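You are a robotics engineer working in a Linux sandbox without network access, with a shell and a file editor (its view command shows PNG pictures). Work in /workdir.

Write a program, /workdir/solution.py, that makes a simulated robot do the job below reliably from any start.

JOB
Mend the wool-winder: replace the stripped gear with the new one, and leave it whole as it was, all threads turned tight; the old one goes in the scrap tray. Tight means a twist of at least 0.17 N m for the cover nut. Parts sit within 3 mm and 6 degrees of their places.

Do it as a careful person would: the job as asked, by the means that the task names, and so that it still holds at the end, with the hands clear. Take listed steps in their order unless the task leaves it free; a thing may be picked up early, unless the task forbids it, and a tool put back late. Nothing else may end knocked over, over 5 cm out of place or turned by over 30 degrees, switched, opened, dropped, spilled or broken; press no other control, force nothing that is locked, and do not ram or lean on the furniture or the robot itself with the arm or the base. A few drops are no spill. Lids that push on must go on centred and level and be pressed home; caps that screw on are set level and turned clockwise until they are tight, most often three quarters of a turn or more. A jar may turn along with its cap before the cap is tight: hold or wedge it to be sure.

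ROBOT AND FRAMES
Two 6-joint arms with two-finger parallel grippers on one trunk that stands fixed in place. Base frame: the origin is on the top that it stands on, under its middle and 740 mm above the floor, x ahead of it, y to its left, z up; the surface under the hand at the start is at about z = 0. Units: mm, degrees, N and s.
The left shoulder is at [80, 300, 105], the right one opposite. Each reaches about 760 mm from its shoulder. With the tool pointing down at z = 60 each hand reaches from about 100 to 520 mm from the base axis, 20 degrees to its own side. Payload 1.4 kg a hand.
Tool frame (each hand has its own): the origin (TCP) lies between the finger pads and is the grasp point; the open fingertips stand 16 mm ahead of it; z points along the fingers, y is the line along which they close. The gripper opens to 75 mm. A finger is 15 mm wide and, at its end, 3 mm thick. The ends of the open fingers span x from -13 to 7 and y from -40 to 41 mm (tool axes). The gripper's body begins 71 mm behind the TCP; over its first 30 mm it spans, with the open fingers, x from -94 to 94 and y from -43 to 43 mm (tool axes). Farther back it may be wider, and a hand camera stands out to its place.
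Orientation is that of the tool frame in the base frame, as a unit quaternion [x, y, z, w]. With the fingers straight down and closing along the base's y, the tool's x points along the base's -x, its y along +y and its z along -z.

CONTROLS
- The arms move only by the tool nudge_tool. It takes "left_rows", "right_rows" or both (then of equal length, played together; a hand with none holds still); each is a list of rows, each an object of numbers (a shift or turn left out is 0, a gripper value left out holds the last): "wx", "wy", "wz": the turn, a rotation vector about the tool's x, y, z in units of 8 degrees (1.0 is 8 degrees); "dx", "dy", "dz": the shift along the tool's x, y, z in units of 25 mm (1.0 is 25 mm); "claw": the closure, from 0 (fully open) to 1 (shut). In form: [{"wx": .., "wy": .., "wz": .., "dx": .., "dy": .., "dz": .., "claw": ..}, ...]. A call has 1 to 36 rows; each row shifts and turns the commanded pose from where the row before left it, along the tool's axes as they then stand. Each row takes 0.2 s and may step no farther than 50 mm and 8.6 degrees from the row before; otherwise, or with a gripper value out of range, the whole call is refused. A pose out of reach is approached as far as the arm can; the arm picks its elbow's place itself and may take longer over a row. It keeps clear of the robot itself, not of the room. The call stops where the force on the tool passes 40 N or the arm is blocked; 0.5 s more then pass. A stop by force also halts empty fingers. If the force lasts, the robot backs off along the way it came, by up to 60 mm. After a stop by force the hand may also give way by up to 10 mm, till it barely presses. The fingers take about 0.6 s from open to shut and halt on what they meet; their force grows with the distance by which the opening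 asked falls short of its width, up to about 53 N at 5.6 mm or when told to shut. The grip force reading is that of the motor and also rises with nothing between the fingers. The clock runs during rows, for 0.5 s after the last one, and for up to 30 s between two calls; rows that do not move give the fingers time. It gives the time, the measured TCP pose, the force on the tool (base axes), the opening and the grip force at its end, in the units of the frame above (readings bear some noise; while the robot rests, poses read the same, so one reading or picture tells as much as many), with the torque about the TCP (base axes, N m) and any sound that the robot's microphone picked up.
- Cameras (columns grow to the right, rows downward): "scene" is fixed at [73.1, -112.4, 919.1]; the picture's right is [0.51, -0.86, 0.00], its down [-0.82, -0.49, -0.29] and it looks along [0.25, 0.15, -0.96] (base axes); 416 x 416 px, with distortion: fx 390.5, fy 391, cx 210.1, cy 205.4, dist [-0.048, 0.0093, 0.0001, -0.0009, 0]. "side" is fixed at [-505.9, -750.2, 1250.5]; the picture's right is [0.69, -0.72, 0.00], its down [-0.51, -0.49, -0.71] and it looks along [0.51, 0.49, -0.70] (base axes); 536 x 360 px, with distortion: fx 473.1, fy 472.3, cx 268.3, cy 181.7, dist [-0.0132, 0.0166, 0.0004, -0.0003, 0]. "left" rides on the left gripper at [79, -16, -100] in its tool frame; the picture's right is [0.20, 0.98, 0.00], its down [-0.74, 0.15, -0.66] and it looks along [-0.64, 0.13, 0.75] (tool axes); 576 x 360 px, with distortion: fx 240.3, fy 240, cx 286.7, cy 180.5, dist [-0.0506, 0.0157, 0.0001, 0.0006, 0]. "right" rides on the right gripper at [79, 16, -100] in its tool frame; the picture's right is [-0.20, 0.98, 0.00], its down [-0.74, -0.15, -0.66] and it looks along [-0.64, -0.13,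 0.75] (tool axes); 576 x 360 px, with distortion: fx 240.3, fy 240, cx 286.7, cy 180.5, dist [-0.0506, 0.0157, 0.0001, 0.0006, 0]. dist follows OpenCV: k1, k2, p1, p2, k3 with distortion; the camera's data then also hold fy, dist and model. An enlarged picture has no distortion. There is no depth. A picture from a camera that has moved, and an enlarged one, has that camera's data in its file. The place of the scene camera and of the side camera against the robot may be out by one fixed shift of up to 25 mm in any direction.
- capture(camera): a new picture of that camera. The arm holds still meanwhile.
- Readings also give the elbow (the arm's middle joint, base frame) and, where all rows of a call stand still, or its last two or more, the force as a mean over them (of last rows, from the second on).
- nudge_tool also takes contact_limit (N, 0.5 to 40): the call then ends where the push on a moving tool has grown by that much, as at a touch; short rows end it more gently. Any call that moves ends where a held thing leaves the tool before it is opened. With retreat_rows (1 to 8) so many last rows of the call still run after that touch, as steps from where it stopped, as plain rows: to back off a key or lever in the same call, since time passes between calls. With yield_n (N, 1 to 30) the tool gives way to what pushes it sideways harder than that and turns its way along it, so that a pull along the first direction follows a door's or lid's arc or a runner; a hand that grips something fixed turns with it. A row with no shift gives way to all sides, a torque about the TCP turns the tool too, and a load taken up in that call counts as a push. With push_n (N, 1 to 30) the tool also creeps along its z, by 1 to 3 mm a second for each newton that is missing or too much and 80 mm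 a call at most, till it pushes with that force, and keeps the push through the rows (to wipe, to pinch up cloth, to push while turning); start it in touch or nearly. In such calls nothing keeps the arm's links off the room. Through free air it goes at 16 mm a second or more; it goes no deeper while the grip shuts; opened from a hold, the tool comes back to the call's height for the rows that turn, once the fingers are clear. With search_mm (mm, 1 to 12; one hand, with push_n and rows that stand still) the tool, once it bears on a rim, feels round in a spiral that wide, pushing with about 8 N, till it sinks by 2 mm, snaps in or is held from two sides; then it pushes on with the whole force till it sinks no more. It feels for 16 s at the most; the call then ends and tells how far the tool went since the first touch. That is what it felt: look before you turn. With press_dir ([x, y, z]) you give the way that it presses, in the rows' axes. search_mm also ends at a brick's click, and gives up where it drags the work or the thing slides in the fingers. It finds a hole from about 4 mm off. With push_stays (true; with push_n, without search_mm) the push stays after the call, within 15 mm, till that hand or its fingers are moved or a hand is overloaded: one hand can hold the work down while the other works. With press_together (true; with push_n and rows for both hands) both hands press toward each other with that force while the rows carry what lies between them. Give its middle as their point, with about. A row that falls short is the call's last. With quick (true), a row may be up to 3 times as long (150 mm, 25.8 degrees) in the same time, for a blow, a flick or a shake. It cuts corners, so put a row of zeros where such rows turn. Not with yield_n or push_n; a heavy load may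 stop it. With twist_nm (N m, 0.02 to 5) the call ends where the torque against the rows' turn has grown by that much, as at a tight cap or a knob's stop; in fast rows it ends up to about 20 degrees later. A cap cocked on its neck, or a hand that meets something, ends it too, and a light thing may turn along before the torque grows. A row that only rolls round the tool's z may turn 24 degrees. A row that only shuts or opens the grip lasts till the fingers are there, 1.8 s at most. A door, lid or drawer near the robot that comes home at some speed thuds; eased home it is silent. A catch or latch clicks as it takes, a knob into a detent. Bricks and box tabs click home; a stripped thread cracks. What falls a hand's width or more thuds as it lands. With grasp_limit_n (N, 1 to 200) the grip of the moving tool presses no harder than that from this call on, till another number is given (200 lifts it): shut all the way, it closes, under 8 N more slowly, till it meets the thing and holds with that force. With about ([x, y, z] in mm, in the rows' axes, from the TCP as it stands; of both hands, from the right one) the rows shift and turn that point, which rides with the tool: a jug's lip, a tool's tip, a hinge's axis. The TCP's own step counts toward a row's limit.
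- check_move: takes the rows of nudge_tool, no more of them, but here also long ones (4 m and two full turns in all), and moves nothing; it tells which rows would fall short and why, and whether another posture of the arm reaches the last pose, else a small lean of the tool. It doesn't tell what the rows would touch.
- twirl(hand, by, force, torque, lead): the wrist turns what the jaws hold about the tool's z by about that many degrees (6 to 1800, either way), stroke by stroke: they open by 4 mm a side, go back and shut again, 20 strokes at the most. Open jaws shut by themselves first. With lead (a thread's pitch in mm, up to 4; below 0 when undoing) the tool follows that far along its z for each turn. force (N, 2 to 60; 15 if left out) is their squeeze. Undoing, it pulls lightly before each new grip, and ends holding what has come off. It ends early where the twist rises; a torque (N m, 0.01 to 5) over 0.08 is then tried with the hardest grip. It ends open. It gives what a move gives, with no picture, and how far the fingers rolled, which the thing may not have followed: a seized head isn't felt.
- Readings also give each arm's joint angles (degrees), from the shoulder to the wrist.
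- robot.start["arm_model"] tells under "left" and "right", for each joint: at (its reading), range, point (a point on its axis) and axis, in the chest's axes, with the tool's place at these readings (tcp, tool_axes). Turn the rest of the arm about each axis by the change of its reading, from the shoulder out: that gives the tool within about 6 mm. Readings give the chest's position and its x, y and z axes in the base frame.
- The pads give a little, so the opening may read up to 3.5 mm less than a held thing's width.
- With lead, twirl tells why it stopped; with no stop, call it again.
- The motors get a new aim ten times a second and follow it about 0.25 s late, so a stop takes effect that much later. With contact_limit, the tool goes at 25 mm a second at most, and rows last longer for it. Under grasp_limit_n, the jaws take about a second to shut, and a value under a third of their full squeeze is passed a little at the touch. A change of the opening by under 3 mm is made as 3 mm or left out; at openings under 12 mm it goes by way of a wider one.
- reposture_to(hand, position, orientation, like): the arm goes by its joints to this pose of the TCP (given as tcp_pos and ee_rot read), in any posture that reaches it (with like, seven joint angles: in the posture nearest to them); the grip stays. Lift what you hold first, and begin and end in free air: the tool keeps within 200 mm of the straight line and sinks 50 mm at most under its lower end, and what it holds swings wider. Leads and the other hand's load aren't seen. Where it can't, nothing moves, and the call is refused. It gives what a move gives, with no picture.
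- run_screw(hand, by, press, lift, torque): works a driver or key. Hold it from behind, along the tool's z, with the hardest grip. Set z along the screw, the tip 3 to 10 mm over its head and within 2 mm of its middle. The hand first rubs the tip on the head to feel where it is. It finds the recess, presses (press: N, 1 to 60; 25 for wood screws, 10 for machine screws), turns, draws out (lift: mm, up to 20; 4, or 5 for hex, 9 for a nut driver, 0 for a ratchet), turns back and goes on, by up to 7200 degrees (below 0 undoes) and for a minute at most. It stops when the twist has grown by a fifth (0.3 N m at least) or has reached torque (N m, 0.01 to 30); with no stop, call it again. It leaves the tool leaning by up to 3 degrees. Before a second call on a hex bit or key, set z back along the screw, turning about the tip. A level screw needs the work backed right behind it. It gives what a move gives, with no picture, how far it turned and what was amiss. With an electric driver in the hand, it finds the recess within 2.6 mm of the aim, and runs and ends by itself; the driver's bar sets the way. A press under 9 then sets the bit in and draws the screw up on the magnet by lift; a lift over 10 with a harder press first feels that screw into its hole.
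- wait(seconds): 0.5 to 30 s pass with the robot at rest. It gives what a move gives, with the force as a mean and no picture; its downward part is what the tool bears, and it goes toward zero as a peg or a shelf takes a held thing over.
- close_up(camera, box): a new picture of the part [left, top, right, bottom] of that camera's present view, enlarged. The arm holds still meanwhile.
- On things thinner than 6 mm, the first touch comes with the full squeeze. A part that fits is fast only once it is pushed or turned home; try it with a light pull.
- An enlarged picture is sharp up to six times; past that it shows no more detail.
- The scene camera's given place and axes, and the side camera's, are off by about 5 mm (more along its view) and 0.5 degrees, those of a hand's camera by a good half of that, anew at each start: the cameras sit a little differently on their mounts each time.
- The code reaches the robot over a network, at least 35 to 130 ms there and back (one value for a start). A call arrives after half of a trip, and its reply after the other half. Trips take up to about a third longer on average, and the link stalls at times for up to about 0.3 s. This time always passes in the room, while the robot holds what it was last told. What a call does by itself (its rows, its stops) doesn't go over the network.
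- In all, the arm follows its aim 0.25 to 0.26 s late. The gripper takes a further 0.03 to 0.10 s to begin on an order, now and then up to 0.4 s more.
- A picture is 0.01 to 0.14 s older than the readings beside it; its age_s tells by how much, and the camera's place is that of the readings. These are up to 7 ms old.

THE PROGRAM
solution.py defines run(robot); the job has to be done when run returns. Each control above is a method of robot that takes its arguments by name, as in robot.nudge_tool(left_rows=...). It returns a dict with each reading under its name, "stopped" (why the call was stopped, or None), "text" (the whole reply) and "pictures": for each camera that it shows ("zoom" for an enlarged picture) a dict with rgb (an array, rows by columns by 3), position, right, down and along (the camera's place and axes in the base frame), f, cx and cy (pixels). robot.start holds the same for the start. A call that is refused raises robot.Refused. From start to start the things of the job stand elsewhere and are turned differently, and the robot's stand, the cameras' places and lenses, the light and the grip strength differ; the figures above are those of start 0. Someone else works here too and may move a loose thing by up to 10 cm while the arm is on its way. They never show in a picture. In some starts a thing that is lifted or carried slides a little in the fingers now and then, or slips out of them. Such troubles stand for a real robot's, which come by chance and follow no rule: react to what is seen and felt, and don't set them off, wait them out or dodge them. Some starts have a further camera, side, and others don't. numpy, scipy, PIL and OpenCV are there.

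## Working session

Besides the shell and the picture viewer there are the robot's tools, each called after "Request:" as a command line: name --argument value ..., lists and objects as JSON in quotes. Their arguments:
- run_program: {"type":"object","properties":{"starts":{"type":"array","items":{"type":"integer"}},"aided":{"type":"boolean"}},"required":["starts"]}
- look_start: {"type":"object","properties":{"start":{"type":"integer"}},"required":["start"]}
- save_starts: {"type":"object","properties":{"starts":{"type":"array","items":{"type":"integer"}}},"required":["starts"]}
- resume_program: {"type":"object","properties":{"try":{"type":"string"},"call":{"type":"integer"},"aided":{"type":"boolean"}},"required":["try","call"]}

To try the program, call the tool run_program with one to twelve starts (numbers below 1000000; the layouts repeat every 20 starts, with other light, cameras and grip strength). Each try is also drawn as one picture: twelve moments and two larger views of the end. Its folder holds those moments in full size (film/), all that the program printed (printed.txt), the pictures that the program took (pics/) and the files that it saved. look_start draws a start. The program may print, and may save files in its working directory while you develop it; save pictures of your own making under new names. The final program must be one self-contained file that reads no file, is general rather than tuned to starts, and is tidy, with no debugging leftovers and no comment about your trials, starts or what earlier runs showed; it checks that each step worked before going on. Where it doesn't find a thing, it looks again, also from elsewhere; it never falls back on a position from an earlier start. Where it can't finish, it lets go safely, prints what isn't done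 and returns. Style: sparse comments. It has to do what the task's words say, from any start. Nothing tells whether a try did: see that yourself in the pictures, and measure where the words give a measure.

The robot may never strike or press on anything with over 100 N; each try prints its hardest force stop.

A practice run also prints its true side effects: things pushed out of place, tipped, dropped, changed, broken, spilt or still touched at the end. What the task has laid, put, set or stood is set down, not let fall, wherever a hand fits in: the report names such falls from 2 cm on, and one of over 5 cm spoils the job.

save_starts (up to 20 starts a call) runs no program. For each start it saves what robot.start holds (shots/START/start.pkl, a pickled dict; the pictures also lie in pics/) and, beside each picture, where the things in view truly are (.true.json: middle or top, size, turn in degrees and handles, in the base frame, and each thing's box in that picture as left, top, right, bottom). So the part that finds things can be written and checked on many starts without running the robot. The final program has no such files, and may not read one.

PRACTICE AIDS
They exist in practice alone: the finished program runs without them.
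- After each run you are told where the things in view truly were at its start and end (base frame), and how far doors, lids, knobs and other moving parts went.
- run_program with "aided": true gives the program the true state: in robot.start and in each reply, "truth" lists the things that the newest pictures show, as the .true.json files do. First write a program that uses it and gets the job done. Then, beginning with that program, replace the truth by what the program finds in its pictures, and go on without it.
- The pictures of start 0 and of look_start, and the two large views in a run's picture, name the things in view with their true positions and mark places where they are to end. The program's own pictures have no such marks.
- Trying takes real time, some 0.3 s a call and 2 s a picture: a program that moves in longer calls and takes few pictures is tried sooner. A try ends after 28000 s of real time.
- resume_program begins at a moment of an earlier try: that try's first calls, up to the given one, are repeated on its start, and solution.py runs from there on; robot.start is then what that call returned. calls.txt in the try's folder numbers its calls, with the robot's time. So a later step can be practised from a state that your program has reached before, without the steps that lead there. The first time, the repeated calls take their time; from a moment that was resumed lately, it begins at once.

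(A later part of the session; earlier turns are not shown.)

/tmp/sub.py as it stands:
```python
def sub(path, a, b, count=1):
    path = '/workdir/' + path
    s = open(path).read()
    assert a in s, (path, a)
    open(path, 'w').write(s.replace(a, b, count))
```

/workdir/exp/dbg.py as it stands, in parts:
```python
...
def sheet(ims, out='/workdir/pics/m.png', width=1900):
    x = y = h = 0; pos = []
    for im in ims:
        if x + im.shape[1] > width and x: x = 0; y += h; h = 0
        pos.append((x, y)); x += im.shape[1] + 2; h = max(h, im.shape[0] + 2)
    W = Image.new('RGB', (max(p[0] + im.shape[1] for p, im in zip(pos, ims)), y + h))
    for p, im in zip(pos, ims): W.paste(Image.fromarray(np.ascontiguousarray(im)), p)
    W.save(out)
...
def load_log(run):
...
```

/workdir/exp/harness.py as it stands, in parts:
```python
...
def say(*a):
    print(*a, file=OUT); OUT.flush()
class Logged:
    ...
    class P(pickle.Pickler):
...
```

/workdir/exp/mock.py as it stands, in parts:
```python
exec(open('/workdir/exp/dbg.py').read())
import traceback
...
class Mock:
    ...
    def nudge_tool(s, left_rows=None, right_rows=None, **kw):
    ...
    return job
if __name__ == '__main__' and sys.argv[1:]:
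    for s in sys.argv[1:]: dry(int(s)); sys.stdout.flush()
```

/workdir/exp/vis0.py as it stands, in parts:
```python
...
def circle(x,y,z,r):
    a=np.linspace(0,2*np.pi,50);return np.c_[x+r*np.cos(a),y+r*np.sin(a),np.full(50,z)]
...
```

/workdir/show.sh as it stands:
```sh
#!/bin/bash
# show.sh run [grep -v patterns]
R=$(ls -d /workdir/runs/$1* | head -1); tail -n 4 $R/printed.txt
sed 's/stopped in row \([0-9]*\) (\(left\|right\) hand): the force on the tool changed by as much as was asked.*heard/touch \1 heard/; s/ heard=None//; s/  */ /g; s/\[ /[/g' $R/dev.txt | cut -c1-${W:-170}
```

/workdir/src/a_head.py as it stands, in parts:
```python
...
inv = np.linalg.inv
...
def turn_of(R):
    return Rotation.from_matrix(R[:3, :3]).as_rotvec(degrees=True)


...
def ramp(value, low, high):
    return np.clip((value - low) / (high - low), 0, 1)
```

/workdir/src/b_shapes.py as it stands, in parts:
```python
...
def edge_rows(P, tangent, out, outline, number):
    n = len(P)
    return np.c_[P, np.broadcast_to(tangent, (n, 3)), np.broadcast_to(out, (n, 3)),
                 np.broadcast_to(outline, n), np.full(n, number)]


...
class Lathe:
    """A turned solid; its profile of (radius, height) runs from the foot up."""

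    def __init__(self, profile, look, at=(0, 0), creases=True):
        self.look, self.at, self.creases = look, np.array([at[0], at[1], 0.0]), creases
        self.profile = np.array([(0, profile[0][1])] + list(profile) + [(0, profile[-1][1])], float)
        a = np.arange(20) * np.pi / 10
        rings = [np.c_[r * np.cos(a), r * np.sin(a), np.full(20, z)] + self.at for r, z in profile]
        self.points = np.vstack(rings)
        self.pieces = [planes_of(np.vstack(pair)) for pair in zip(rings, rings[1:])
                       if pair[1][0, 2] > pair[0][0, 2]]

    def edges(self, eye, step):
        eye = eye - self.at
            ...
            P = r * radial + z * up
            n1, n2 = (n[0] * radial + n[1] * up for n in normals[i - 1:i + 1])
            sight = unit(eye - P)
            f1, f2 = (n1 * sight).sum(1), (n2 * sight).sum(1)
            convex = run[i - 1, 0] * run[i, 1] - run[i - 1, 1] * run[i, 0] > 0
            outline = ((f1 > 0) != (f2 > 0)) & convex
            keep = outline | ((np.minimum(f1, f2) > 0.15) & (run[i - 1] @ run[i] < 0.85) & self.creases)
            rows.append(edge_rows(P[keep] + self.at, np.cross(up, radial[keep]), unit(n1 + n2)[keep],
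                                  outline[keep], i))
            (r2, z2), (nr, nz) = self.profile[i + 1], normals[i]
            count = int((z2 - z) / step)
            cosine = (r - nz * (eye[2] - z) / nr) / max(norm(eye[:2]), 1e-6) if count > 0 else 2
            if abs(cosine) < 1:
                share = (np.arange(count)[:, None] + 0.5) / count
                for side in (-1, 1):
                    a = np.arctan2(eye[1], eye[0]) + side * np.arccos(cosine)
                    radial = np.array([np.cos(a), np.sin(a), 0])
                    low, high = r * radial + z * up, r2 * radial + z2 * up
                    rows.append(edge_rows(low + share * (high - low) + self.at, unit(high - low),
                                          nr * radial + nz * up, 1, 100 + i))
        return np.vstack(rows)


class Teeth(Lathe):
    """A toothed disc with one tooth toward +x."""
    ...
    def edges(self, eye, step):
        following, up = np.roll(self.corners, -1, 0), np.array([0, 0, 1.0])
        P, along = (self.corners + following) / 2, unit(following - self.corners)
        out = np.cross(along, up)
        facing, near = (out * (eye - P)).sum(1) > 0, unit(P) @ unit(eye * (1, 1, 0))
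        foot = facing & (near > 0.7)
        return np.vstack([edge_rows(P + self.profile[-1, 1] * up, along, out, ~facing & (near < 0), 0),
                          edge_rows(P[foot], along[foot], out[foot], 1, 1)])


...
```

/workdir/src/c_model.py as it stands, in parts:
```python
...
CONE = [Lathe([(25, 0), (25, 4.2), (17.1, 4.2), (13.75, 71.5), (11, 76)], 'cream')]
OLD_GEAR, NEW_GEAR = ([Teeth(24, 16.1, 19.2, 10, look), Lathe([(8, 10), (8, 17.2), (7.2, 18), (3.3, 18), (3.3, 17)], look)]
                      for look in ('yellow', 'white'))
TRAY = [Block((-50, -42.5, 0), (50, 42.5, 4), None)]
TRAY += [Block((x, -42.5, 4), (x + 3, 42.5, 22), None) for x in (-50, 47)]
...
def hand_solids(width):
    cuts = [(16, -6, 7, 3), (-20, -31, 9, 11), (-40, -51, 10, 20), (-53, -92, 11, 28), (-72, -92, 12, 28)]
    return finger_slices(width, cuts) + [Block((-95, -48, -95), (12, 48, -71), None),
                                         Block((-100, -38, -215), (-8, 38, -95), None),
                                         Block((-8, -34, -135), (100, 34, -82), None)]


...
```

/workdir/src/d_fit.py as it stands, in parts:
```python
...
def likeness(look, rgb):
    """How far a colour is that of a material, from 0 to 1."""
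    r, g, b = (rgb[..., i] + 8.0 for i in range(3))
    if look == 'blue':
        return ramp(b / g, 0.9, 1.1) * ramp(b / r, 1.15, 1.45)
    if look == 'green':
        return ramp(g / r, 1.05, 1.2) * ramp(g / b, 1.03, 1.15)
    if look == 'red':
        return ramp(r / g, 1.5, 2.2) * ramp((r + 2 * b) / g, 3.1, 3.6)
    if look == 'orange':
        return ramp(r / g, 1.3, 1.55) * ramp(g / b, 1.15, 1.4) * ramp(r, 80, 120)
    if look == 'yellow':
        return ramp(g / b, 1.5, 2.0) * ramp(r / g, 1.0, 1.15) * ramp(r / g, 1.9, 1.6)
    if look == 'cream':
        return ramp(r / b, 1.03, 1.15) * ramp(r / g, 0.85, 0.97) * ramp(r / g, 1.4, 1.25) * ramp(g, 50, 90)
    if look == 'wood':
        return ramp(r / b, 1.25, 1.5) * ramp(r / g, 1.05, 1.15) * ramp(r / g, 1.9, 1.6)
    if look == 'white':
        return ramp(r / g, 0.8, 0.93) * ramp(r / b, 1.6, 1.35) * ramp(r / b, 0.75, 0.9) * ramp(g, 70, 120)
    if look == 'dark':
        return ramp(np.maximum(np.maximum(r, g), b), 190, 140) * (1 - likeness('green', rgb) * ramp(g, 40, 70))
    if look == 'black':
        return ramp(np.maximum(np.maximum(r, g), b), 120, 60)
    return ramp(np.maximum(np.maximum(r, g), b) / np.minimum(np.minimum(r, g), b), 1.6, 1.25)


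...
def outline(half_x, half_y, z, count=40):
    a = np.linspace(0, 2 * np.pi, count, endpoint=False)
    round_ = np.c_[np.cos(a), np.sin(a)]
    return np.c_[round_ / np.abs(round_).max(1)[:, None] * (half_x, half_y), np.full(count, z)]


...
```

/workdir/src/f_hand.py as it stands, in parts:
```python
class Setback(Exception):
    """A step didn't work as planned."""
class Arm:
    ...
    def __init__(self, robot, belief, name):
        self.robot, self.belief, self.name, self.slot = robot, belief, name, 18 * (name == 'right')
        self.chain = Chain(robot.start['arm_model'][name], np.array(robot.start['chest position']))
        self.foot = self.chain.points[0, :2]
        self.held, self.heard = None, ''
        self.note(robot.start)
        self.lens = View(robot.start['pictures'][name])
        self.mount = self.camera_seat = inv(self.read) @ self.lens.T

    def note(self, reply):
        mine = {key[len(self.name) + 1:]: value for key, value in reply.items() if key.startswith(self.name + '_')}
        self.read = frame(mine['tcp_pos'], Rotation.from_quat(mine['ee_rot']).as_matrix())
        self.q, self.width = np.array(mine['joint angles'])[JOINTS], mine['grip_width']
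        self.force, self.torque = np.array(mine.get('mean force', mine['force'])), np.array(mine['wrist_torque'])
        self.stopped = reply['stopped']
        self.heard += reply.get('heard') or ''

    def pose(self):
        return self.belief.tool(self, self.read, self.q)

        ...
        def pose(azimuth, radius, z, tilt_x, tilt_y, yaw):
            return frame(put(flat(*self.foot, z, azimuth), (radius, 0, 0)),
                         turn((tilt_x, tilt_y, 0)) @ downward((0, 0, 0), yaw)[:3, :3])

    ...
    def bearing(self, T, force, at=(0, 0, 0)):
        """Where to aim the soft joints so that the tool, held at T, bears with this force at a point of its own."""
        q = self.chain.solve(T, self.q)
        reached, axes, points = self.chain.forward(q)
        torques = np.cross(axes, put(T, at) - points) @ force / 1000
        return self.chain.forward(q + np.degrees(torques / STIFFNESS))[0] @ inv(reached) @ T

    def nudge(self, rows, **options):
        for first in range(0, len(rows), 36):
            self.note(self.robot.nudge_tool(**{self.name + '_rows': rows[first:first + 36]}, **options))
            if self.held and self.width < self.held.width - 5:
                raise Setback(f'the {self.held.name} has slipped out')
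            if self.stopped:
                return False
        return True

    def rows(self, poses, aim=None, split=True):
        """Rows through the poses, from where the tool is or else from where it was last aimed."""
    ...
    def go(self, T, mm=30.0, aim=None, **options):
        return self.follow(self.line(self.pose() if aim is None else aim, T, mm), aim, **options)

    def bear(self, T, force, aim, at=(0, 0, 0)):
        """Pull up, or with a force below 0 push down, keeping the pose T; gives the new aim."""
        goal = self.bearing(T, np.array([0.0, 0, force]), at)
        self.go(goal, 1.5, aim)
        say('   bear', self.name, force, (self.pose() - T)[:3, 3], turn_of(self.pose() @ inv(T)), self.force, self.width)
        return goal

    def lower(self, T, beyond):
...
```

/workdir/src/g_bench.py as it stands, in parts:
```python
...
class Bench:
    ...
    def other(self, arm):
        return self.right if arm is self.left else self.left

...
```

```bash
cd /workdir && W=150 ./show.sh 014_start20 | grep -v "winder left\|winder right" | sed -n 141,330p | grep -v "^ turned -2[0-9][0-9] of"
```

```text
== checkpoint 360 scrap t=717
===== lay_on new gear n 360 t 717 08:36:56
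 spot new gear 16 0.98 (231.0 -154.6 6.0 yaw 0.0 tilt 0.0) was (217.8 -160.7 6.0 yaw 0.0 tilt 0.0)
 sight 364 new gear 0.32 141 [2.7 2.32 -5.19 -0.14 -0.48 -0.35] (233.7 -152.2 0.8 yaw -0.4 tilt 0.5)
 spot new gear 130 0.98 (231.0 -154.6 6.0 yaw 0.0 tilt 0.0) was (217.8 -160.7 6.0 yaw 0.0 tilt 0.0)
 sight 365 new gear 0.34 141 [3.02 2.52 -5.9 -0.06 -0.29 -0.13] (234.0 -152.0 0.1 yaw -0.1 tilt 0.3)
 spot new gear 16 1.00 (229.1 -154.7 6.0 yaw 0.0 tilt 0.0) was (217.8 -160.7 6.0 yaw 0.0 tilt 0.0)
 sight 368 new gear 0.61 144 [-1.12 -2.66 1.45 0.05 0.01 2.63] (228.0 -157.4 7.4 yaw 2.6 tilt 0.0)
 sight 371 new gear 0.65 156 [-0.12 1.29 -0.55 -0.16 -0.49 -0.16] (227.8 -156.1 6.9 yaw 2.5 tilt 0.5)
 at grasp [0.07 0.39 0.56 -0.16 0.05 0.13] [-0.9 -1.1 -0.1]
 sight 378 new gear 0.48 77 [-0.15 0.03 -0.01 -0.09 0.27 0.43] (227.5 -155.8 22.8 yaw 2.8 tilt 0.3)
 sight 380 new gear 0.51 77 [0.08 -0.23 -0.09 -0.08 0.05 -0.01] (228.8 -91.7 24.2 yaw 11.7 tilt 0.3)
 [382] touch 12
 lower [-0.04 -0.21 1.12] [-0.11 0.01 -0.19] [0.9 1. 0.2] True
 [383] touch 3
 lower [-0.24 -0.21 1.13] [-0.11 0.01 -0.19] [-0.7 -0.2 0.9] True
 sight 386 new gear 0.64 156 [-0.16 0.38 0.41 0.03 -0.56 0.02] (228.6 -91.0 7.5 yaw 11.3 tilt 0.5)
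 truth new gear [225.0, -94.0, 15.0] -95.0 0 [6.0, 24.0]
 spot new gear 16 1.00 (228.2 -93.7 6.0 yaw 11.3 tilt 0.0) was (228.6 -91.0 7.5 yaw 11.3 tilt 0.5)
 sight 392 new gear 0.69 146 [-0.44 3.28 2.58 -1.43 0.2 0.13] (227.1 -90.6 8.6 yaw 11.4 tilt 1.4)
 sight 395 new gear 0.72 154 [-0.73 0.03 -0.27 0.05 -0.07 -0.05] (226.4 -90.7 8.3 yaw 11.4 tilt 1.4)
 at grasp [-0.02 0.29 -0.37 0. -0.36 0.06] [0.3 -1.5 0.2]
 sight 400 new gear 0.68 84 [-0.15 0.35 0.73 0.27 -0.05 -0.54] (226.3 -90.3 22.8 yaw 10.7 tilt 1.2)
 sight 406 new gear 0.70 82 [-0. 0.09 0.04 0.11 0.04 0. ] (333.0 173.5 67.8 yaw 16.6 tilt 0.2)
 offer 68.4 [0.02 0.56 -0.62 0.15 -0.1 0.06]
 sight 411 new gear 0.74 83 [0.04 -0.04 -0.16 0.11 -0.09 0. ] (333.3 173.3 41.6 yaw 16.5 tilt 0.3)
 offer 40.0 [0.41 0.2 1.58 0.13 -0.31 0.01]
 [412] touch 20
 lower [-0.2 0.88 0.94] [0.19 0.26 0.14] [-0.5 0. -0.2] True
 sight 418 new gear 0.66 130 [-0.1 -0.54 -0.05 -1.45 -0.43 -0.52] (332.5 173.5 20.9 yaw 16.2 tilt 1.2)
 seat [-0.51 -0.01 0.9 -0.87 -0.98 74.62]
 truth winder base [337.0, 160.0, 52.0] -67.0 0 [6.0, 97.0]
 truth new gear [334.0, 166.0, 29.0] -90.0 0 [20.0, 38.0]
== checkpoint 419 lay_on t=785
===== lay_on cover n 419 t 785 08:38:58
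 spot cover 16 0.60 (267.3 98.6 6.0 yaw -67.5 tilt 0.0) was (267.6 100.6 6.7 yaw -66.0 tilt 0.6)
 sight 425 cover 0.81 626 [-4.09 1.41 1.09 -0.64 0.06 1.48] (267.0 102.9 7.1 yaw -66.0 tilt 0.6)
 sight 430 cover 0.80 743 [0.28 0.61 -0.58 -0.1 -0.05 0.17] (267.7 102.9 6.5 yaw -65.8 tilt 0.7)
 at grasp [-0.02 0.24 -0.65 -0.13 0.07 -0.16] [-0.1 0.1 -0.2]
 sight 437 cover 0.76 677 [0.58 -0.37 0.61 0.09 0.04 0.02] (268.1 102.0 21.7 yaw -65.8 tilt 0.5)
 sight 449 cover 0.80 675 [0.31 -0.12 -0.13 0.03 -0.12 -0.12] (330.1 179.6 68.3 yaw -65.9 tilt 0.1)
 offer 68.4 [0.88 0.3 -0.13 0.05 -0.13 0.02]
 winder tries ['0.58', '0.57', '0.57'] 338
 sight 461 cover 0.80 674 [-0.09 -0.37 -0.32 -0.01 0.13 0.06] (328.6 180.6 58.8 yaw -65.9 tilt 0.1)
 offer 58.9 [-0.7 -0.7 -0.11 0.1 0.09 0.04]
 winder tries ['0.59', '0.54', '0.58'] 343
 sight 471 cover 0.80 674 [0.21 0.67 0.4 0.03 -0.06 0.11] (330.5 179.7 59.0 yaw -65.9 tilt 0.3)
 offer 58.9 [0.88 0.77 0.12 0.25 -0.16 0.03]
 winder tries ['0.55', '0.50', '0.55'] 348
 sight 483 cover 0.80 675 [0.95 -0. -0.33 -0.02 0.07 -0.04] (329.0 179.1 58.1 yaw -66.0 tilt 0.1)
 offer 58.9 [0.92 -0.88 -0.76 -0.04 -0.03 -0.05]
 winder tries ['0.58', '0.59', '0.59'] 342
 sight 492 cover 0.79 675 [0.55 -0.13 0.77 0.09 -0.03 -0.1 ] (329.9 179.4 59.7 yaw -66.2 tilt 0.1)
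 offer 58.9 [1.03 0.15 0.82 -0.06 -0.03 -0.23]
 [493] touch 19
 lower [-0.28 0.33 0.66] [0.12 -0.16 -0.03] [0.4 0.1 -0.6] True
 sight 502 cover 0.82 740 [-0.12 0.08 -0.19 -0.53 0.35 0.21] (329.0 180.9 39.9 yaw -65.8 tilt 0.5)
 seat [-0.55 0.04 0.48 -0.33 0.39 0.18]
 truth winder base [337.0, 160.0, 52.0] -67.0 0 [6.0, 97.0]
 truth gear cover [330.0, 174.0, 49.0] -67.0 0 [39.0, 58.0]
 truth cover nut [393.0, 283.0, 15.0] -12.0 0 [6.0, 24.0]
 truth cover nut [414.0, 223.0, 15.0] 35.0 0 [6.0, 24.0]
== checkpoint 503 lay_on t=843
===== screw_on cover nut n 503 t 843 08:41:15
 spot cover nut 16 0.74 (390.4 291.9 6.0 yaw -28.9 tilt 0.0) was (389.6 290.8 6.7 yaw -28.9 tilt 0.3)
 sight 507 cover nut 0.72 130 [-1.3 -0.86 1.06 -0.17 0.7 0.25] (388.8 291.7 7.1 yaw -28.7 tilt 0.7)
 sight 510 cover nut 0.74 196 [0.77 0.11 -0.19 0.33 -0.04 -0.64] (389.6 291.5 6.9 yaw -29.3 tilt 0.7)
 at grasp [-0.22 0.41 -0.43 -0.14 -0.06 -0.13] [-0.4 0.6 -0.8]
 sight 519 cover nut 0.79 108 [0.04 0.52 0.45 -0.21 -0.78 0.69] (390.5 292.4 23.3 yaw -28.7 tilt 0.1)
 sight 527 cover nut 0.83 107 [0.06 -0.05 0.07 -0.14 -0.51 -0.22] (291.0 264.0 68.4 yaw 147.5 tilt 0.3)
 offer 68.4 [1.32 0.58 -0.01 -0.05 -0.26 -0.03]
 sight 531 cover nut 0.78 108 [0.09 0. 0.06 -0.35 -0.42 0.37] (292.2 264.1 57.4 yaw 147.8 tilt 0.7)
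 offer 57.0 [0.22 -0.23 0.38 -0.52 -0.53 0.25]
 [532] touch 8
 lower [0.4 0.4 7.25] [0.33 0.11 0.37] [0.6 -0.6 0.9] True
 [533] touch 3
 lower [0.29 0.13 7.13] [0.34 0.11 0.37] [0.4 -0.3 1.2] True
 [580] stopped in row 3 (left hand): the torque grew by the amount asked; the commanded pose is now the measured one
 turned -12 of -240 rise 0.69 [0.13 0.91 1.02] [1.4 -0.3 -0.1] [0.04 0.06 -0.05] 23.8
 turned -1 of -2 rise 0.69 [-0.24 1.28 0.34] [-1.9 -0.4 -1.1] [0.11 -0.33 0.16] 23.8
 turned -1 of -2 rise 0.69 [-0.25 0.83 0.15] [-2.4 0.1 4.4] [0.14 -0.24 0.15] 23.8
 turned -1 of -2 rise 0.69 [-0.06 0.76 0.47] [2.4 0.6 5.7] [-0.01 0.4 0.07] 23.8
 turned -1 of -2 rise 0.68 [0. 1. 0.43] [-2.4 -0.4 -0.5] [0.13 -0.29 0.19] 23.8
 turned -0 of -2 rise 0.68 [0.1 0.84 0.46] [-2.9 0.5 -0.2] [0.12 -0.33 0.32] 23.8
 turned 0 of -2 rise 0.68 [0.1 0.64 0.46] [0.6 0.1 0.6] [0.02 0.32 0.22] 23.8
 turned 1 of -2 rise 0.69 [0.07 0.69 0.47] [-0.7 -1. 1.7] [0.02 0.29 0.25] 23.8
 turned 0 of -2 rise 0.69 [0.27 0.64 0.42] [-1.3 -0.9 -0.4] [0.05 -0.04 0.44] 23.8
 sight 596 cover nut 0.87 194 [-0.35 0.58 1.08 0.58 0.04 -4.4 ] (292.1 263.2 45.5 yaw 138.6 tilt 0.6)
 seat [0.58 -0.34 1.08 0.26 -0.77 -155.42]
 truth winder base [337.0, 160.0, 52.0] -67.0 0 [6.0, 97.0]
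 truth cover nut [295.0, 257.0, 53.0] 155.0 0 [44.0, 62.0]
 truth cover nut [414.0, 223.0, 15.0] 35.0 0 [6.0, 24.0]
== checkpoint 597 screw_on t=1057
===== screw_on cover nut n 597 t 1057 08:50:18
 spot cover nut 16 0.57 (412.1 230.3 6.0 yaw 17.4 tilt 0.0) was (412.5 230.6 6.3 yaw 17.4 tilt 1.0)
 sight 601 cover nut 0.75 130 [-0.88 1.28 -0.19 0.28 0.58 0.36] (410.9 231.2 5.8 yaw 17.8 tilt 0.6)
 sight 604 cover nut 0.82 196 [0.53 -0.52 -0.39 0.58 -0.67 -0.05] (411.6 230.9 5.4 yaw 17.7 tilt 0.9)
 at grasp [-0.31 0.05 1.37 0.09 -0.18 -0.02] [2. -0.2 -0.2]
 sight 612 cover nut 0.80 105 [0.54 1.78 1.78 -0.03 0.42 -0.36] (411.1 232.2 20.8 yaw 17.4 tilt 1.0)
 sight 621 cover nut 0.85 105 [0.01 0.09 0.21 -0.1 -0.19 -0.04] (367.1 98.0 68.3 yaw 178.1 tilt 0.1)
 offer 68.4 [-0.87 -0.33 -0.15 -0.04 -0.06 -0.04]
 sight 628 cover nut 0.84 105 [0.01 -0.02 -0.01 -0.06 -0.11 -0. ] (365.7 97.4 56.9 yaw 178.1 tilt 0.1)
 offer 57.0 [0.19 0.22 -0.07 -0.07 -0.11 -0.03]
 [629] touch 8
 lower [0.4 -0.37 6.96] [-0.02 -0.01 -0.02] [-0.3 1.6 1.2] True
 [630] touch 4
 lower [0.58 -0.07 6.96] [0.06 0.07 0.05] [0.3 -0.3 0.8] True
 [631] stopped in row 12 (left hand): the torque grew by the amount asked; the commanded pose is now the measured one
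 turned -83 of -232 rise 6.47 [5.57 -0.05 0.58] [1.6 -1. 3.2] [0.08 0.07 0.01] 23.8
 turned -2 of -2 rise 6.46 [2.03 0.57 0.85] [-1.1 1.1 -0.2] [-0.05 -0.02 0.02] 23.5
 turned -2 of -2 rise 6.46 [2.05 0.1 0.98] [-0.3 -1.2 1.2] [0.04 0.32 -0.03] 23.5
 turned -2 of -2 rise 6.45 [2.12 0.45 0.8 ] [-0.7 1.5 0. ] [-0.02 0.03 0.06] 23.5
 turned -2 of -2 rise 6.45 [2.04 0.27 0.71] [-1.7 1.1 1.7] [0. 0. 0.08] 23.5
 turned -2 of -2 rise 6.44 [1.86 -0.44 0.65] [-1.5 1. 0.3] [-0.05 -0.09 0.04] 23.5
 turned -2 of -2 rise 6.44 [2.06 0.07 0.78] [-0.4 0.4 0.6] [-0.09 -0.02 0.04] 23.5
 turned -2 of -2 rise 6.43 [1.67 -0.29 0.41] [-3.2 1.6 -0.3] [-0.16 -0.22 0.08] 23.5
 turned -2 of -2 rise 6.43 [2.53 1.04 1.24] [-1.1 0. 0.1] [-0.06 -0.04 0.07] 23.5
 turned -2 of -2 rise 6.42 [2.29 0.18 1.26] [3. -0.9 2.9] [0.15 0.32 -0.02] 23.5
 turned -2 of -2 rise 6.42 [1.91 -0.07 0.91] [-2.4 0.8 1.1] [-0.01 0.01 0.04] 23.5
 turned -2 of -2 rise 6.41 [2.24 -0.03 1.14] [0.6 -0.2 3.1] [0.03 -0.04 0. ] 23.5
 turned -2 of -2 rise 6.41 [2.35 0.53 0.6 ] [-1.9 0.7 0.3] [0.01 -0.06 0. ] 23.5
 [688] stopped in row 13 (left hand): the torque grew by the amount asked; the commanded pose is now the measured one
 turned -90 of -236 rise 1.58 [2.99 -2.79 0.12] [1. -1. 2.1] [-0.07 -0.04 -0.01] 24.0
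 turned -2 of -2 rise 1.57 [1.82 -0.3 -0.61] [-2.4 0.7 -1. ] [-0.11 -0.03 0.03] 23.5
 turned -1 of -2 rise 1.57 [2.5 -0.28 -0.62] [1.9 -1.2 -0.7] [0.13 0.35 0.06] 23.5
 turned -1 of -2 rise 1.56 [2.49 -0.35 -0.71] [1.2 0.5 -0.2] [0.05 0.29 0.05] 23.5
 turned -2 of -2 rise 1.56 [2.48 -0.29 -0.7 ] [0. -0.5 -0.6] [0.13 0.18 0.01] 23.5
 turned -2 of -2 rise 1.55 [2.5 -0.36 -0.67] [0.8 0.7 0.4] [0.08 0.27 0.07] 23.5
 turned -1 of -2 rise 1.55 [2.9 0.07 -0.64] [0.2 -0.8 -0.6] [0.16 0.26 0.06] 23.5
 turned -2 of -2 rise 1.54 [2.81 -0.37 -0.63] [-1.2 1.1 -0.6] [-0.08 -0.14 0.01] 23.5
 turned -2 of -2 rise 1.54 [2.82 -0.33 -0.69] [0.1 0.4 0.8] [0.1 0.13 -0.01] 23.5
 turned -2 of -2 rise 1.53 [3.06 -0.48 -0.55] [1.1 -2. -0.2] [0.13 0.23 0.02] 23.5
 turned -2 of -2 rise 1.53 [2.95 -0.05 -0.5 ] [-1.9 1.4 -0.4] [-0.05 -0.19 0.03] 23.5
 turned -1 of -2 rise 1.53 [3.37 -0.02 -0.48] [-0.5 -0.1 0.6] [0.27 0.23 0.02] 23.5
 turned -1 of -2 rise 1.52 [3.5 0.03 -0.45] [0.3 -1.2 -0.1] [0.21 0.33 -0.01] 23.5
 [714] stopped in row 8 (left hand): the torque grew by the amount asked; the commanded pose is now the measured one
 turned -55 of -236 rise 0.72 [3.13 -1.81 0.65] [1.3 0.7 3. ] [-0.09 -0.08 -0.1 ] 24.0
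 turned -1 of -2 rise 0.71 [1.1 -0.54 0.92] [2.3 -0.8 3.9] [0.1 0.32 0.16] 23.5
 turned -1 of -2 rise 0.71 [1.4 -0.2 0.66] [0.5 0.3 1.5] [0.08 0.27 0.19] 23.5
 turned -0 of -2 rise 0.71 [1.49 0.03 0.77] [1.1 -0.9 0.1] [0.1 0.26 0.18] 23.5
 turned -0 of -2 rise 0.71 [1.38 -0.23 0.98] [-0.8 0.1 0.4] [-0.1 -0.12 0.27] 23.5
 turned 0 of -2 rise 0.71 [1.78 0.01 0.8 ] [-0.8 0.6 1.3] [0.03 0.18 0.27] 23.5
 turned -0 of -2 rise 0.71 [1.68 -0.36 0.94] [-2.7 1.2 -0.5] [-0.06 -0.13 0.31] 23.5
 turned 0 of -2 rise 0.71 [1.9 -0.31 0.97] [-1.1 0. -0.7] [0.04 0.09 0.28] 23.5
 turned 1 of -2 rise 0.71 [1.81 -0.58 0.99] [-0.4 0.6 -0.1] [-0.05 0.1 0.45] 23.5
 winder tries ['0.33', '0.65'] 1075
 sight 732 cover nut 0.88 196 [-0.2 0.56 1.27 0.13 -0.19 -17.54] (366.2 93.9 45.7 yaw 159.5 tilt 0.2)
 seat [0.59 -0.01 1.27 -0.1 -0.26 -128.27]
 truth winder base [345.0, 159.0, 52.0] -73.0 0 [6.0, 97.0]
 truth cover nut [315.0, 261.0, 53.0] 149.0 0 [44.0, 62.0]
 truth cover nut [367.0, 86.0, 53.0] 176.0 0 [44.0, 62.0]
== checkpoint 733 screw_on t=1304
===== press_on hand wheel n 733 t 1304 09:01:57
 spot hand wheel 16 0.93 (260.9 351.0 6.0 yaw -68.5 tilt 0.0) was (257.6 352.8 7.9 yaw -68.5 tilt 0.6)
 sight 737 hand wheel 0.68 230 [-3.26 -3.42 1.73 0.02 0.6 0.28] (256.5 352.8 7.7 yaw -68.2 tilt 0.6)
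 sight 740 hand wheel 0.79 246 [0.54 0.36 -0.29 0.02 -0.08 -1.32] (257.1 352.5 7.4 yaw -69.5 tilt 0.5)
 at grasp [0.07 -0.1 0.67 -0.18 -0.16 0.08] [0.7 -0.1 2.7]
 sight 746 hand wheel 0.77 211 [-0.34 -0.13 0. 0.15 -0.14 0.39] (257.7 352.5 22.3 yaw -69.1 tilt 0.5)
 sight 756 hand wheel 0.77 209 [0. -0. -0.17 -0.18 0.16 -0.01] (327.0 215.7 68.9 yaw -72.3 tilt 0.4)
 offer 68.4 [0.74 -0.19 0.48 -0.34 -0.09 -0.04]
 sight 763 hand wheel 0.75 210 [0.01 -0.05 0.09 -0.14 -0.17 0.33] (326.8 216.8 58.1 yaw -72.0 tilt 0.2)
 offer 58.9 [-0.35 -0.09 -0.78 -0.05 -0.21 0.31]
 [764] touch 13
 lower [-0.29 0.21 1.48] [-0.25 -0.01 -0.01] [0.4 -0.8 0.9] True
 [765] touch 4
 lower [-0.38 0.5 1.51] [0.01 -0.01 -0.01] [1.1 -0.5 0.9] True
 bear left -4 [-0.53 -0.98 -0.39] [0.21 0.14 -0.27] [-1.4 1.6 5.1] 52.8
 bear left -8 [-0.62 -1.2 -0.3 ] [0.26 0.25 -0.38] [-0.9 0.5 6.5] 52.8
 bear left -12 [-0.71 -1.19 -0.7 ] [0.21 0.4 -0.28] [1.3 -0.4 13.3] 52.8
 bear left -16 [-0.8 -1.19 -0.4 ] [0.31 0.35 -0.38] [0.4 0.3 14.5] 52.8
 [770] heard=snap
 bear left -20 [-0.59 -1.09 -1.29] [0.25 0.51 -0.38] [0.2 0.3 20. ] 52.8
 bear left -24 [-1.31 -0.28 -1.1 ] [0.31 0.61 -0.38] [1.8 -0.4 23.9] 52.8
```

```bash
cd /workdir && cat > /tmp/gf.py <<'E'
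exec(open('/workdir/exp/dbg.py').read())
def fits_of(run):
    out=[]
    with open(f'/workdir/runs/{run}/fits.pkl','rb') as f:
        while True:
            try: out.append(pickle.load(f))
            except EOFError: return out
if __name__=='__main__':
    ims=[]; al=[]
    for d in sorted(glob.glob('/workdir/runs/014*')):
        run=d.split('/')[-1]
        al+=[(f['match'],run,f) for f in fits_of(run) if 'gear' in f['name']]
    al.sort(key=lambda x:x[0]); logs={}
    for m,run,f in al[:13]+al[-2:]:
        L=logs.setdefault(run,None) or {l['n']:l for l in load_log(run)}; logs[run]=L
        im=np.array(Image.open(L[f['n']]['file']).convert('RGB')); uv,w=f['dots'][-1]
        s=1.4; im=cv2.resize(im,None,fx=s,fy=s,interpolation=cv2.INTER_CUBIC); uv=(uv+.5)*s-.5
        for q,t in zip(uv,w): cv2.circle(im,tuple(np.int32(q*16)),24,(0,0,255) if t>.5 else (255,0,255),-1,cv2.LINE_AA,4)
        c=uv.mean(0).astype(int); im=np.ascontiguousarray(im[max(c[1]-170,0):c[1]+170,max(c[0]-185,0):c[0]+185])
        cv2.putText(im,'%s %d %.2f'%(run[-2:],f['n'],m),(3,14),0,.5,(255,255,255),1); ims.append(im)
    sheet(ims)
E
python3 /tmp/gf.py
```

```text
(no output)
```

View /workdir/pics/m.png

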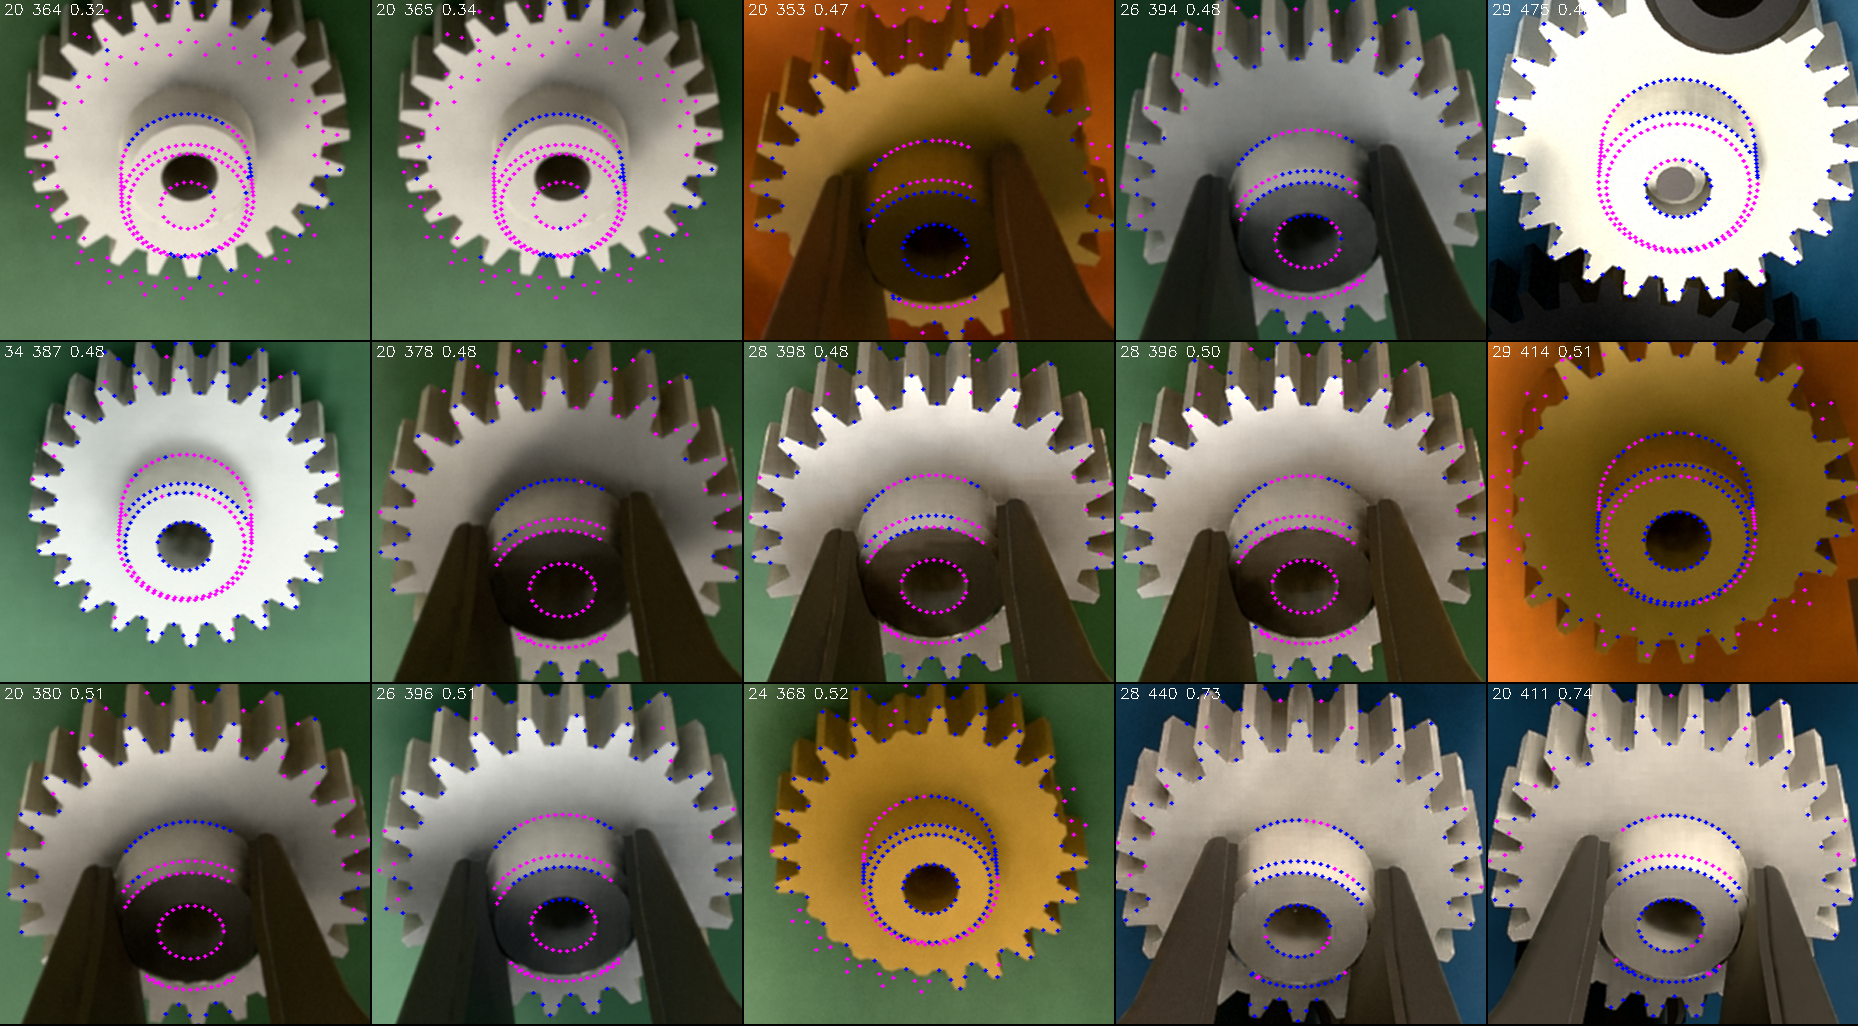

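```bash
cd /workdir && cp -r src /tmp/src_014 && cat > /tmp/ed1.py <<'E'
import sys; sys.path.insert(0,'/tmp')
from sub import sub
# shapes
sub('src/b_shapes.py','''    """A turned solid; its profile of (radius, height) runs from the foot up."""

    def __init__(self, profile, look, at=(0, 0), creases=True):
        self.look, self.at, self.creases = look, np.array([at[0], at[1], 0.0]), creases
''','''    """A turned solid; its profile of (radius, height) runs from the foot up. An inner one has no outline."""

    def __init__(self, profile, look, at=(0, 0), creases=True, inner=False):
        self.look, self.at, self.creases, self.outer = look, np.array([at[0], at[1], 0.0]), creases, not inner
''')
sub('src/b_shapes.py','''                                  outline[keep], i))''','''                                  outline[keep] & self.outer, i))''')
sub('src/b_shapes.py','''nr * radial + nz * up, 1, 100 + i))''','''nr * radial + nz * up, self.outer, 100 + i))''')
sub('src/b_shapes.py','''        foot = facing & (near > 0.7)
        return np.vstack([edge_rows(P + self.profile[-1, 1] * up, along, out, ~facing & (near < 0), 0),
                          edge_rows(P[foot], along[foot], out[foot], 1, 1)])''','''        flank = facing & (near > 0.7)
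        back, front = self.profile[[0, -1] if eye[2] > 0 else [-1, 0], 1]
        return np.vstack([edge_rows(P + front * up, along, out, ~facing & (near < 0), 0),
                          edge_rows(P[flank] + back * up, along[flank], out[flank], 1, 1)])''')
sub('src/c_model.py','''OLD_GEAR, NEW_GEAR = ([Teeth(24, 16.1, 19.2, 10, look), Lathe([(8, 10), (8, 17.2), (7.2, 18), (3.3, 18), (3.3, 17)], look)]
                      for look in ('yellow', 'white'))''','''OLD_GEAR, NEW_GEAR = ([Teeth(24, 16.1, 19.2, 10, look),
                       Lathe([(8, 10), (8, 17.2), (7.2, 18), (3.3, 18), (3.3, 17)], look, inner=True)]
                      for look in ('yellow', 'white'))''')
sub('src/c_model.py','(-20, -31, 9, 11), (-40, -51, 10, 20)','(-20, -34, 9, 11), (-40, -55, 10, 20)')
sub('src/d_fit.py','''    if look == 'dark':
        return ramp(np.maximum(np.maximum(r, g), b), 190, 140) * (1 - likeness('green', rgb) * ramp(g, 40, 70))
    if look == 'black':
        return ramp(np.maximum(np.maximum(r, g), b), 120, 60)
    return ramp(np.maximum(np.maximum(r, g), b) / np.minimum(np.minimum(r, g), b), 1.6, 1.25)''','''    brightest = np.maximum(np.maximum(r, g), b)
    if look == 'metal':
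        return ramp(brightest / np.minimum(np.minimum(r, g), b), 1.6, 1.25)
    high, low = {'dark': (190, 140), 'black': (120, 60)}[look]
    return ramp(brightest, high, low) * (1 - likeness('green', rgb) * ramp(g, 40, 70))''')
# arm
sub('src/f_hand.py',"""        self.held, self.heard = None, ''
""","""        self.other, self.held, self.strain, self.heard = None, None, None, ''
""")
sub('src/f_hand.py',"""        self.heard += reply.get('heard') or ''
""","""        self.heard += reply.get('heard') or ''
        if f'{self.name} hand' in (self.stopped or ''):
            self.strain = None
""")
sub('src/f_hand.py',"""            self.note(self.robot.nudge_tool(**{self.name + '_rows': rows[first:first + 36]}, **options))
            if self.held and self.width < self.held.width - 5:
                raise Setback(f'the {self.held.name} has slipped out')
""","""            reply = self.robot.nudge_tool(**{self.name + '_rows': rows[first:first + 36]}, **options)
            self.note(reply)
            self.other.note(reply)
            if self.held and self.width < self.span - 5:
                raise Setback(f'the {self.held.name} has slipped out')
""")
sub('src/f_hand.py','''    def bear(self, T, force, aim, at=(0, 0, 0)):
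        """Pull up, or with a force below 0 push down, keeping the pose T; gives the new aim."""
        goal = self.bearing(T, np.array([0.0, 0, force]), at)
        self.go(goal, 1.5, aim)
        say('   bear', self.name, force, (self.pose() - T)[:3, 3], turn_of(self.pose() @ inv(T)), self.force, self.width)
        return goal
''','''    def bear(self, T, force, at=(0, 0, 0)):
        """Pull up, or with a force below 0 push down, keeping the pose T."""
        goal, aim = self.bearing(T, np.array([0.0, 0, force]), at), self.strain and self.strain[1]
        self.strain = T, goal
        self.go(goal, 1.5, aim)
        say('   bear', self.name, force, (self.pose() - T)[:3, 3], turn_of(self.pose() @ inv(T)), self.force, self.width)

    def relax(self):
        if self.strain:
            (T, aim), self.strain = self.strain, None
            self.go(T, 1.5, aim)
''')
E
python3 /tmp/ed1.py; sed -n 1,30p src/f_hand.py | head -5; grep -n "'wood'\|'metal'" src/*.py | head
```

```text
class Setback(Exception):
    """A step didn't work as planned."""


class Arm:
src/c_model.py:13:        Lathe([(3, 20), (3, PIN_TOP - 1), (2, PIN_TOP)], 'metal', (IDLER_X, 0), False)]
src/c_model.py:17:    ([(8, 20), (8, 38)], None), ([(8, 39.5), (8, 39.6)], 'metal'),
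src/c_model.py:18:    ([(2.85, 39.6), (2.85, STUD_TOP - 1), (2, STUD_TOP)], 'metal'))]
src/c_model.py:19:COVER = [Block((-106.95, -19.9, 0), (106.95, 19.9, 5), 'metal', shiny=True),
src/c_model.py:23:         Lathe([(5.2, 14), (5.2, 36), (4, 37.6)], 'wood', (-18, 0), False)]
src/d_fit.py:51:    if look == 'wood':
src/d_fit.py:56:    if look == 'metal':
```

```bash
cd /workdir && diff -r /tmp/src_014 src | head -150
```

```text
diff -r /tmp/src_014/b_shapes.py src/b_shapes.py
84c84
<     """A turned solid; its profile of (radius, height) runs from the foot up."""
---
>     """A turned solid; its profile of (radius, height) runs from the foot up. An inner one has no outline."""
86,87c86,87
<     def __init__(self, profile, look, at=(0, 0), creases=True):
<         self.look, self.at, self.creases = look, np.array([at[0], at[1], 0.0]), creases
---
>     def __init__(self, profile, look, at=(0, 0), creases=True, inner=False):
>         self.look, self.at, self.creases, self.outer = look, np.array([at[0], at[1], 0.0]), creases, not inner
112c112
<                                   outline[keep], i))
---
>                                   outline[keep] & self.outer, i))
123c123
<                                           nr * radial + nz * up, 1, 100 + i))
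---
>                                           nr * radial + nz * up, self.outer, 100 + i))
140,142c140,143
<         foot = facing & (near > 0.7)
<         return np.vstack([edge_rows(P + self.profile[-1, 1] * up, along, out, ~facing & (near < 0), 0),
<                           edge_rows(P[foot], along[foot], out[foot], 1, 1)])
---
>         flank = facing & (near > 0.7)
>         back, front = self.profile[[0, -1] if eye[2] > 0 else [-1, 0], 1]
>         return np.vstack([edge_rows(P + front * up, along, out, ~facing & (near < 0), 0),
>                           edge_rows(P[flank] + back * up, along[flank], out[flank], 1, 1)])
diff -r /tmp/src_014/c_model.py src/c_model.py
25c25,26
< OLD_GEAR, NEW_GEAR = ([Teeth(24, 16.1, 19.2, 10, look), Lathe([(8, 10), (8, 17.2), (7.2, 18), (3.3, 18), (3.3, 17)], look)]
---
> OLD_GEAR, NEW_GEAR = ([Teeth(24, 16.1, 19.2, 10, look),
>                        Lathe([(8, 10), (8, 17.2), (7.2, 18), (3.3, 18), (3.3, 17)], look, inner=True)]
47c48
<     cuts = [(16, -6, 7, 3), (-20, -31, 9, 11), (-40, -51, 10, 20), (-53, -92, 11, 28), (-72, -92, 12, 28)]
---
>     cuts = [(16, -6, 7, 3), (-20, -34, 9, 11), (-40, -55, 10, 20), (-53, -92, 11, 28), (-72, -92, 12, 28)]
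diff -r /tmp/src_014/d_fit.py src/d_fit.py
55,59c55,59
<     if look == 'dark':
<         return ramp(np.maximum(np.maximum(r, g), b), 190, 140) * (1 - likeness('green', rgb) * ramp(g, 40, 70))
<     if look == 'black':
<         return ramp(np.maximum(np.maximum(r, g), b), 120, 60)
<     return ramp(np.maximum(np.maximum(r, g), b) / np.minimum(np.minimum(r, g), b), 1.6, 1.25)
---
>     brightest = np.maximum(np.maximum(r, g), b)
>     if look == 'metal':
>         return ramp(brightest / np.minimum(np.minimum(r, g), b), 1.6, 1.25)
>     high, low = {'dark': (190, 140), 'black': (120, 60)}[look]
>     return ramp(brightest, high, low) * (1 - likeness('green', rgb) * ramp(g, 40, 70))
diff -r /tmp/src_014/f_hand.py src/f_hand.py
12c12
<         self.held, self.heard = None, ''
---
>         self.other, self.held, self.strain, self.heard = None, None, None, ''
23a24,25
>         if f'{self.name} hand' in (self.stopped or ''):
>             self.strain = None
87,88c89,92
<             self.note(self.robot.nudge_tool(**{self.name + '_rows': rows[first:first + 36]}, **options))
<             if self.held and self.width < self.held.width - 5:
---
>             reply = self.robot.nudge_tool(**{self.name + '_rows': rows[first:first + 36]}, **options)
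>             self.note(reply)
>             self.other.note(reply)
>             if self.held and self.width < self.span - 5:
112,114c116,119
<     def bear(self, T, force, aim, at=(0, 0, 0)):
<         """Pull up, or with a force below 0 push down, keeping the pose T; gives the new aim."""
<         goal = self.bearing(T, np.array([0.0, 0, force]), at)
---
>     def bear(self, T, force, at=(0, 0, 0)):
>         """Pull up, or with a force below 0 push down, keeping the pose T."""
>         goal, aim = self.bearing(T, np.array([0.0, 0, force]), at), self.strain and self.strain[1]
>         self.strain = T, goal
117c122,126
<         return goal
---
> 
>     def relax(self):
>         if self.strain:
>             (T, aim), self.strain = self.strain, None
>             self.go(T, 1.5, aim)
```

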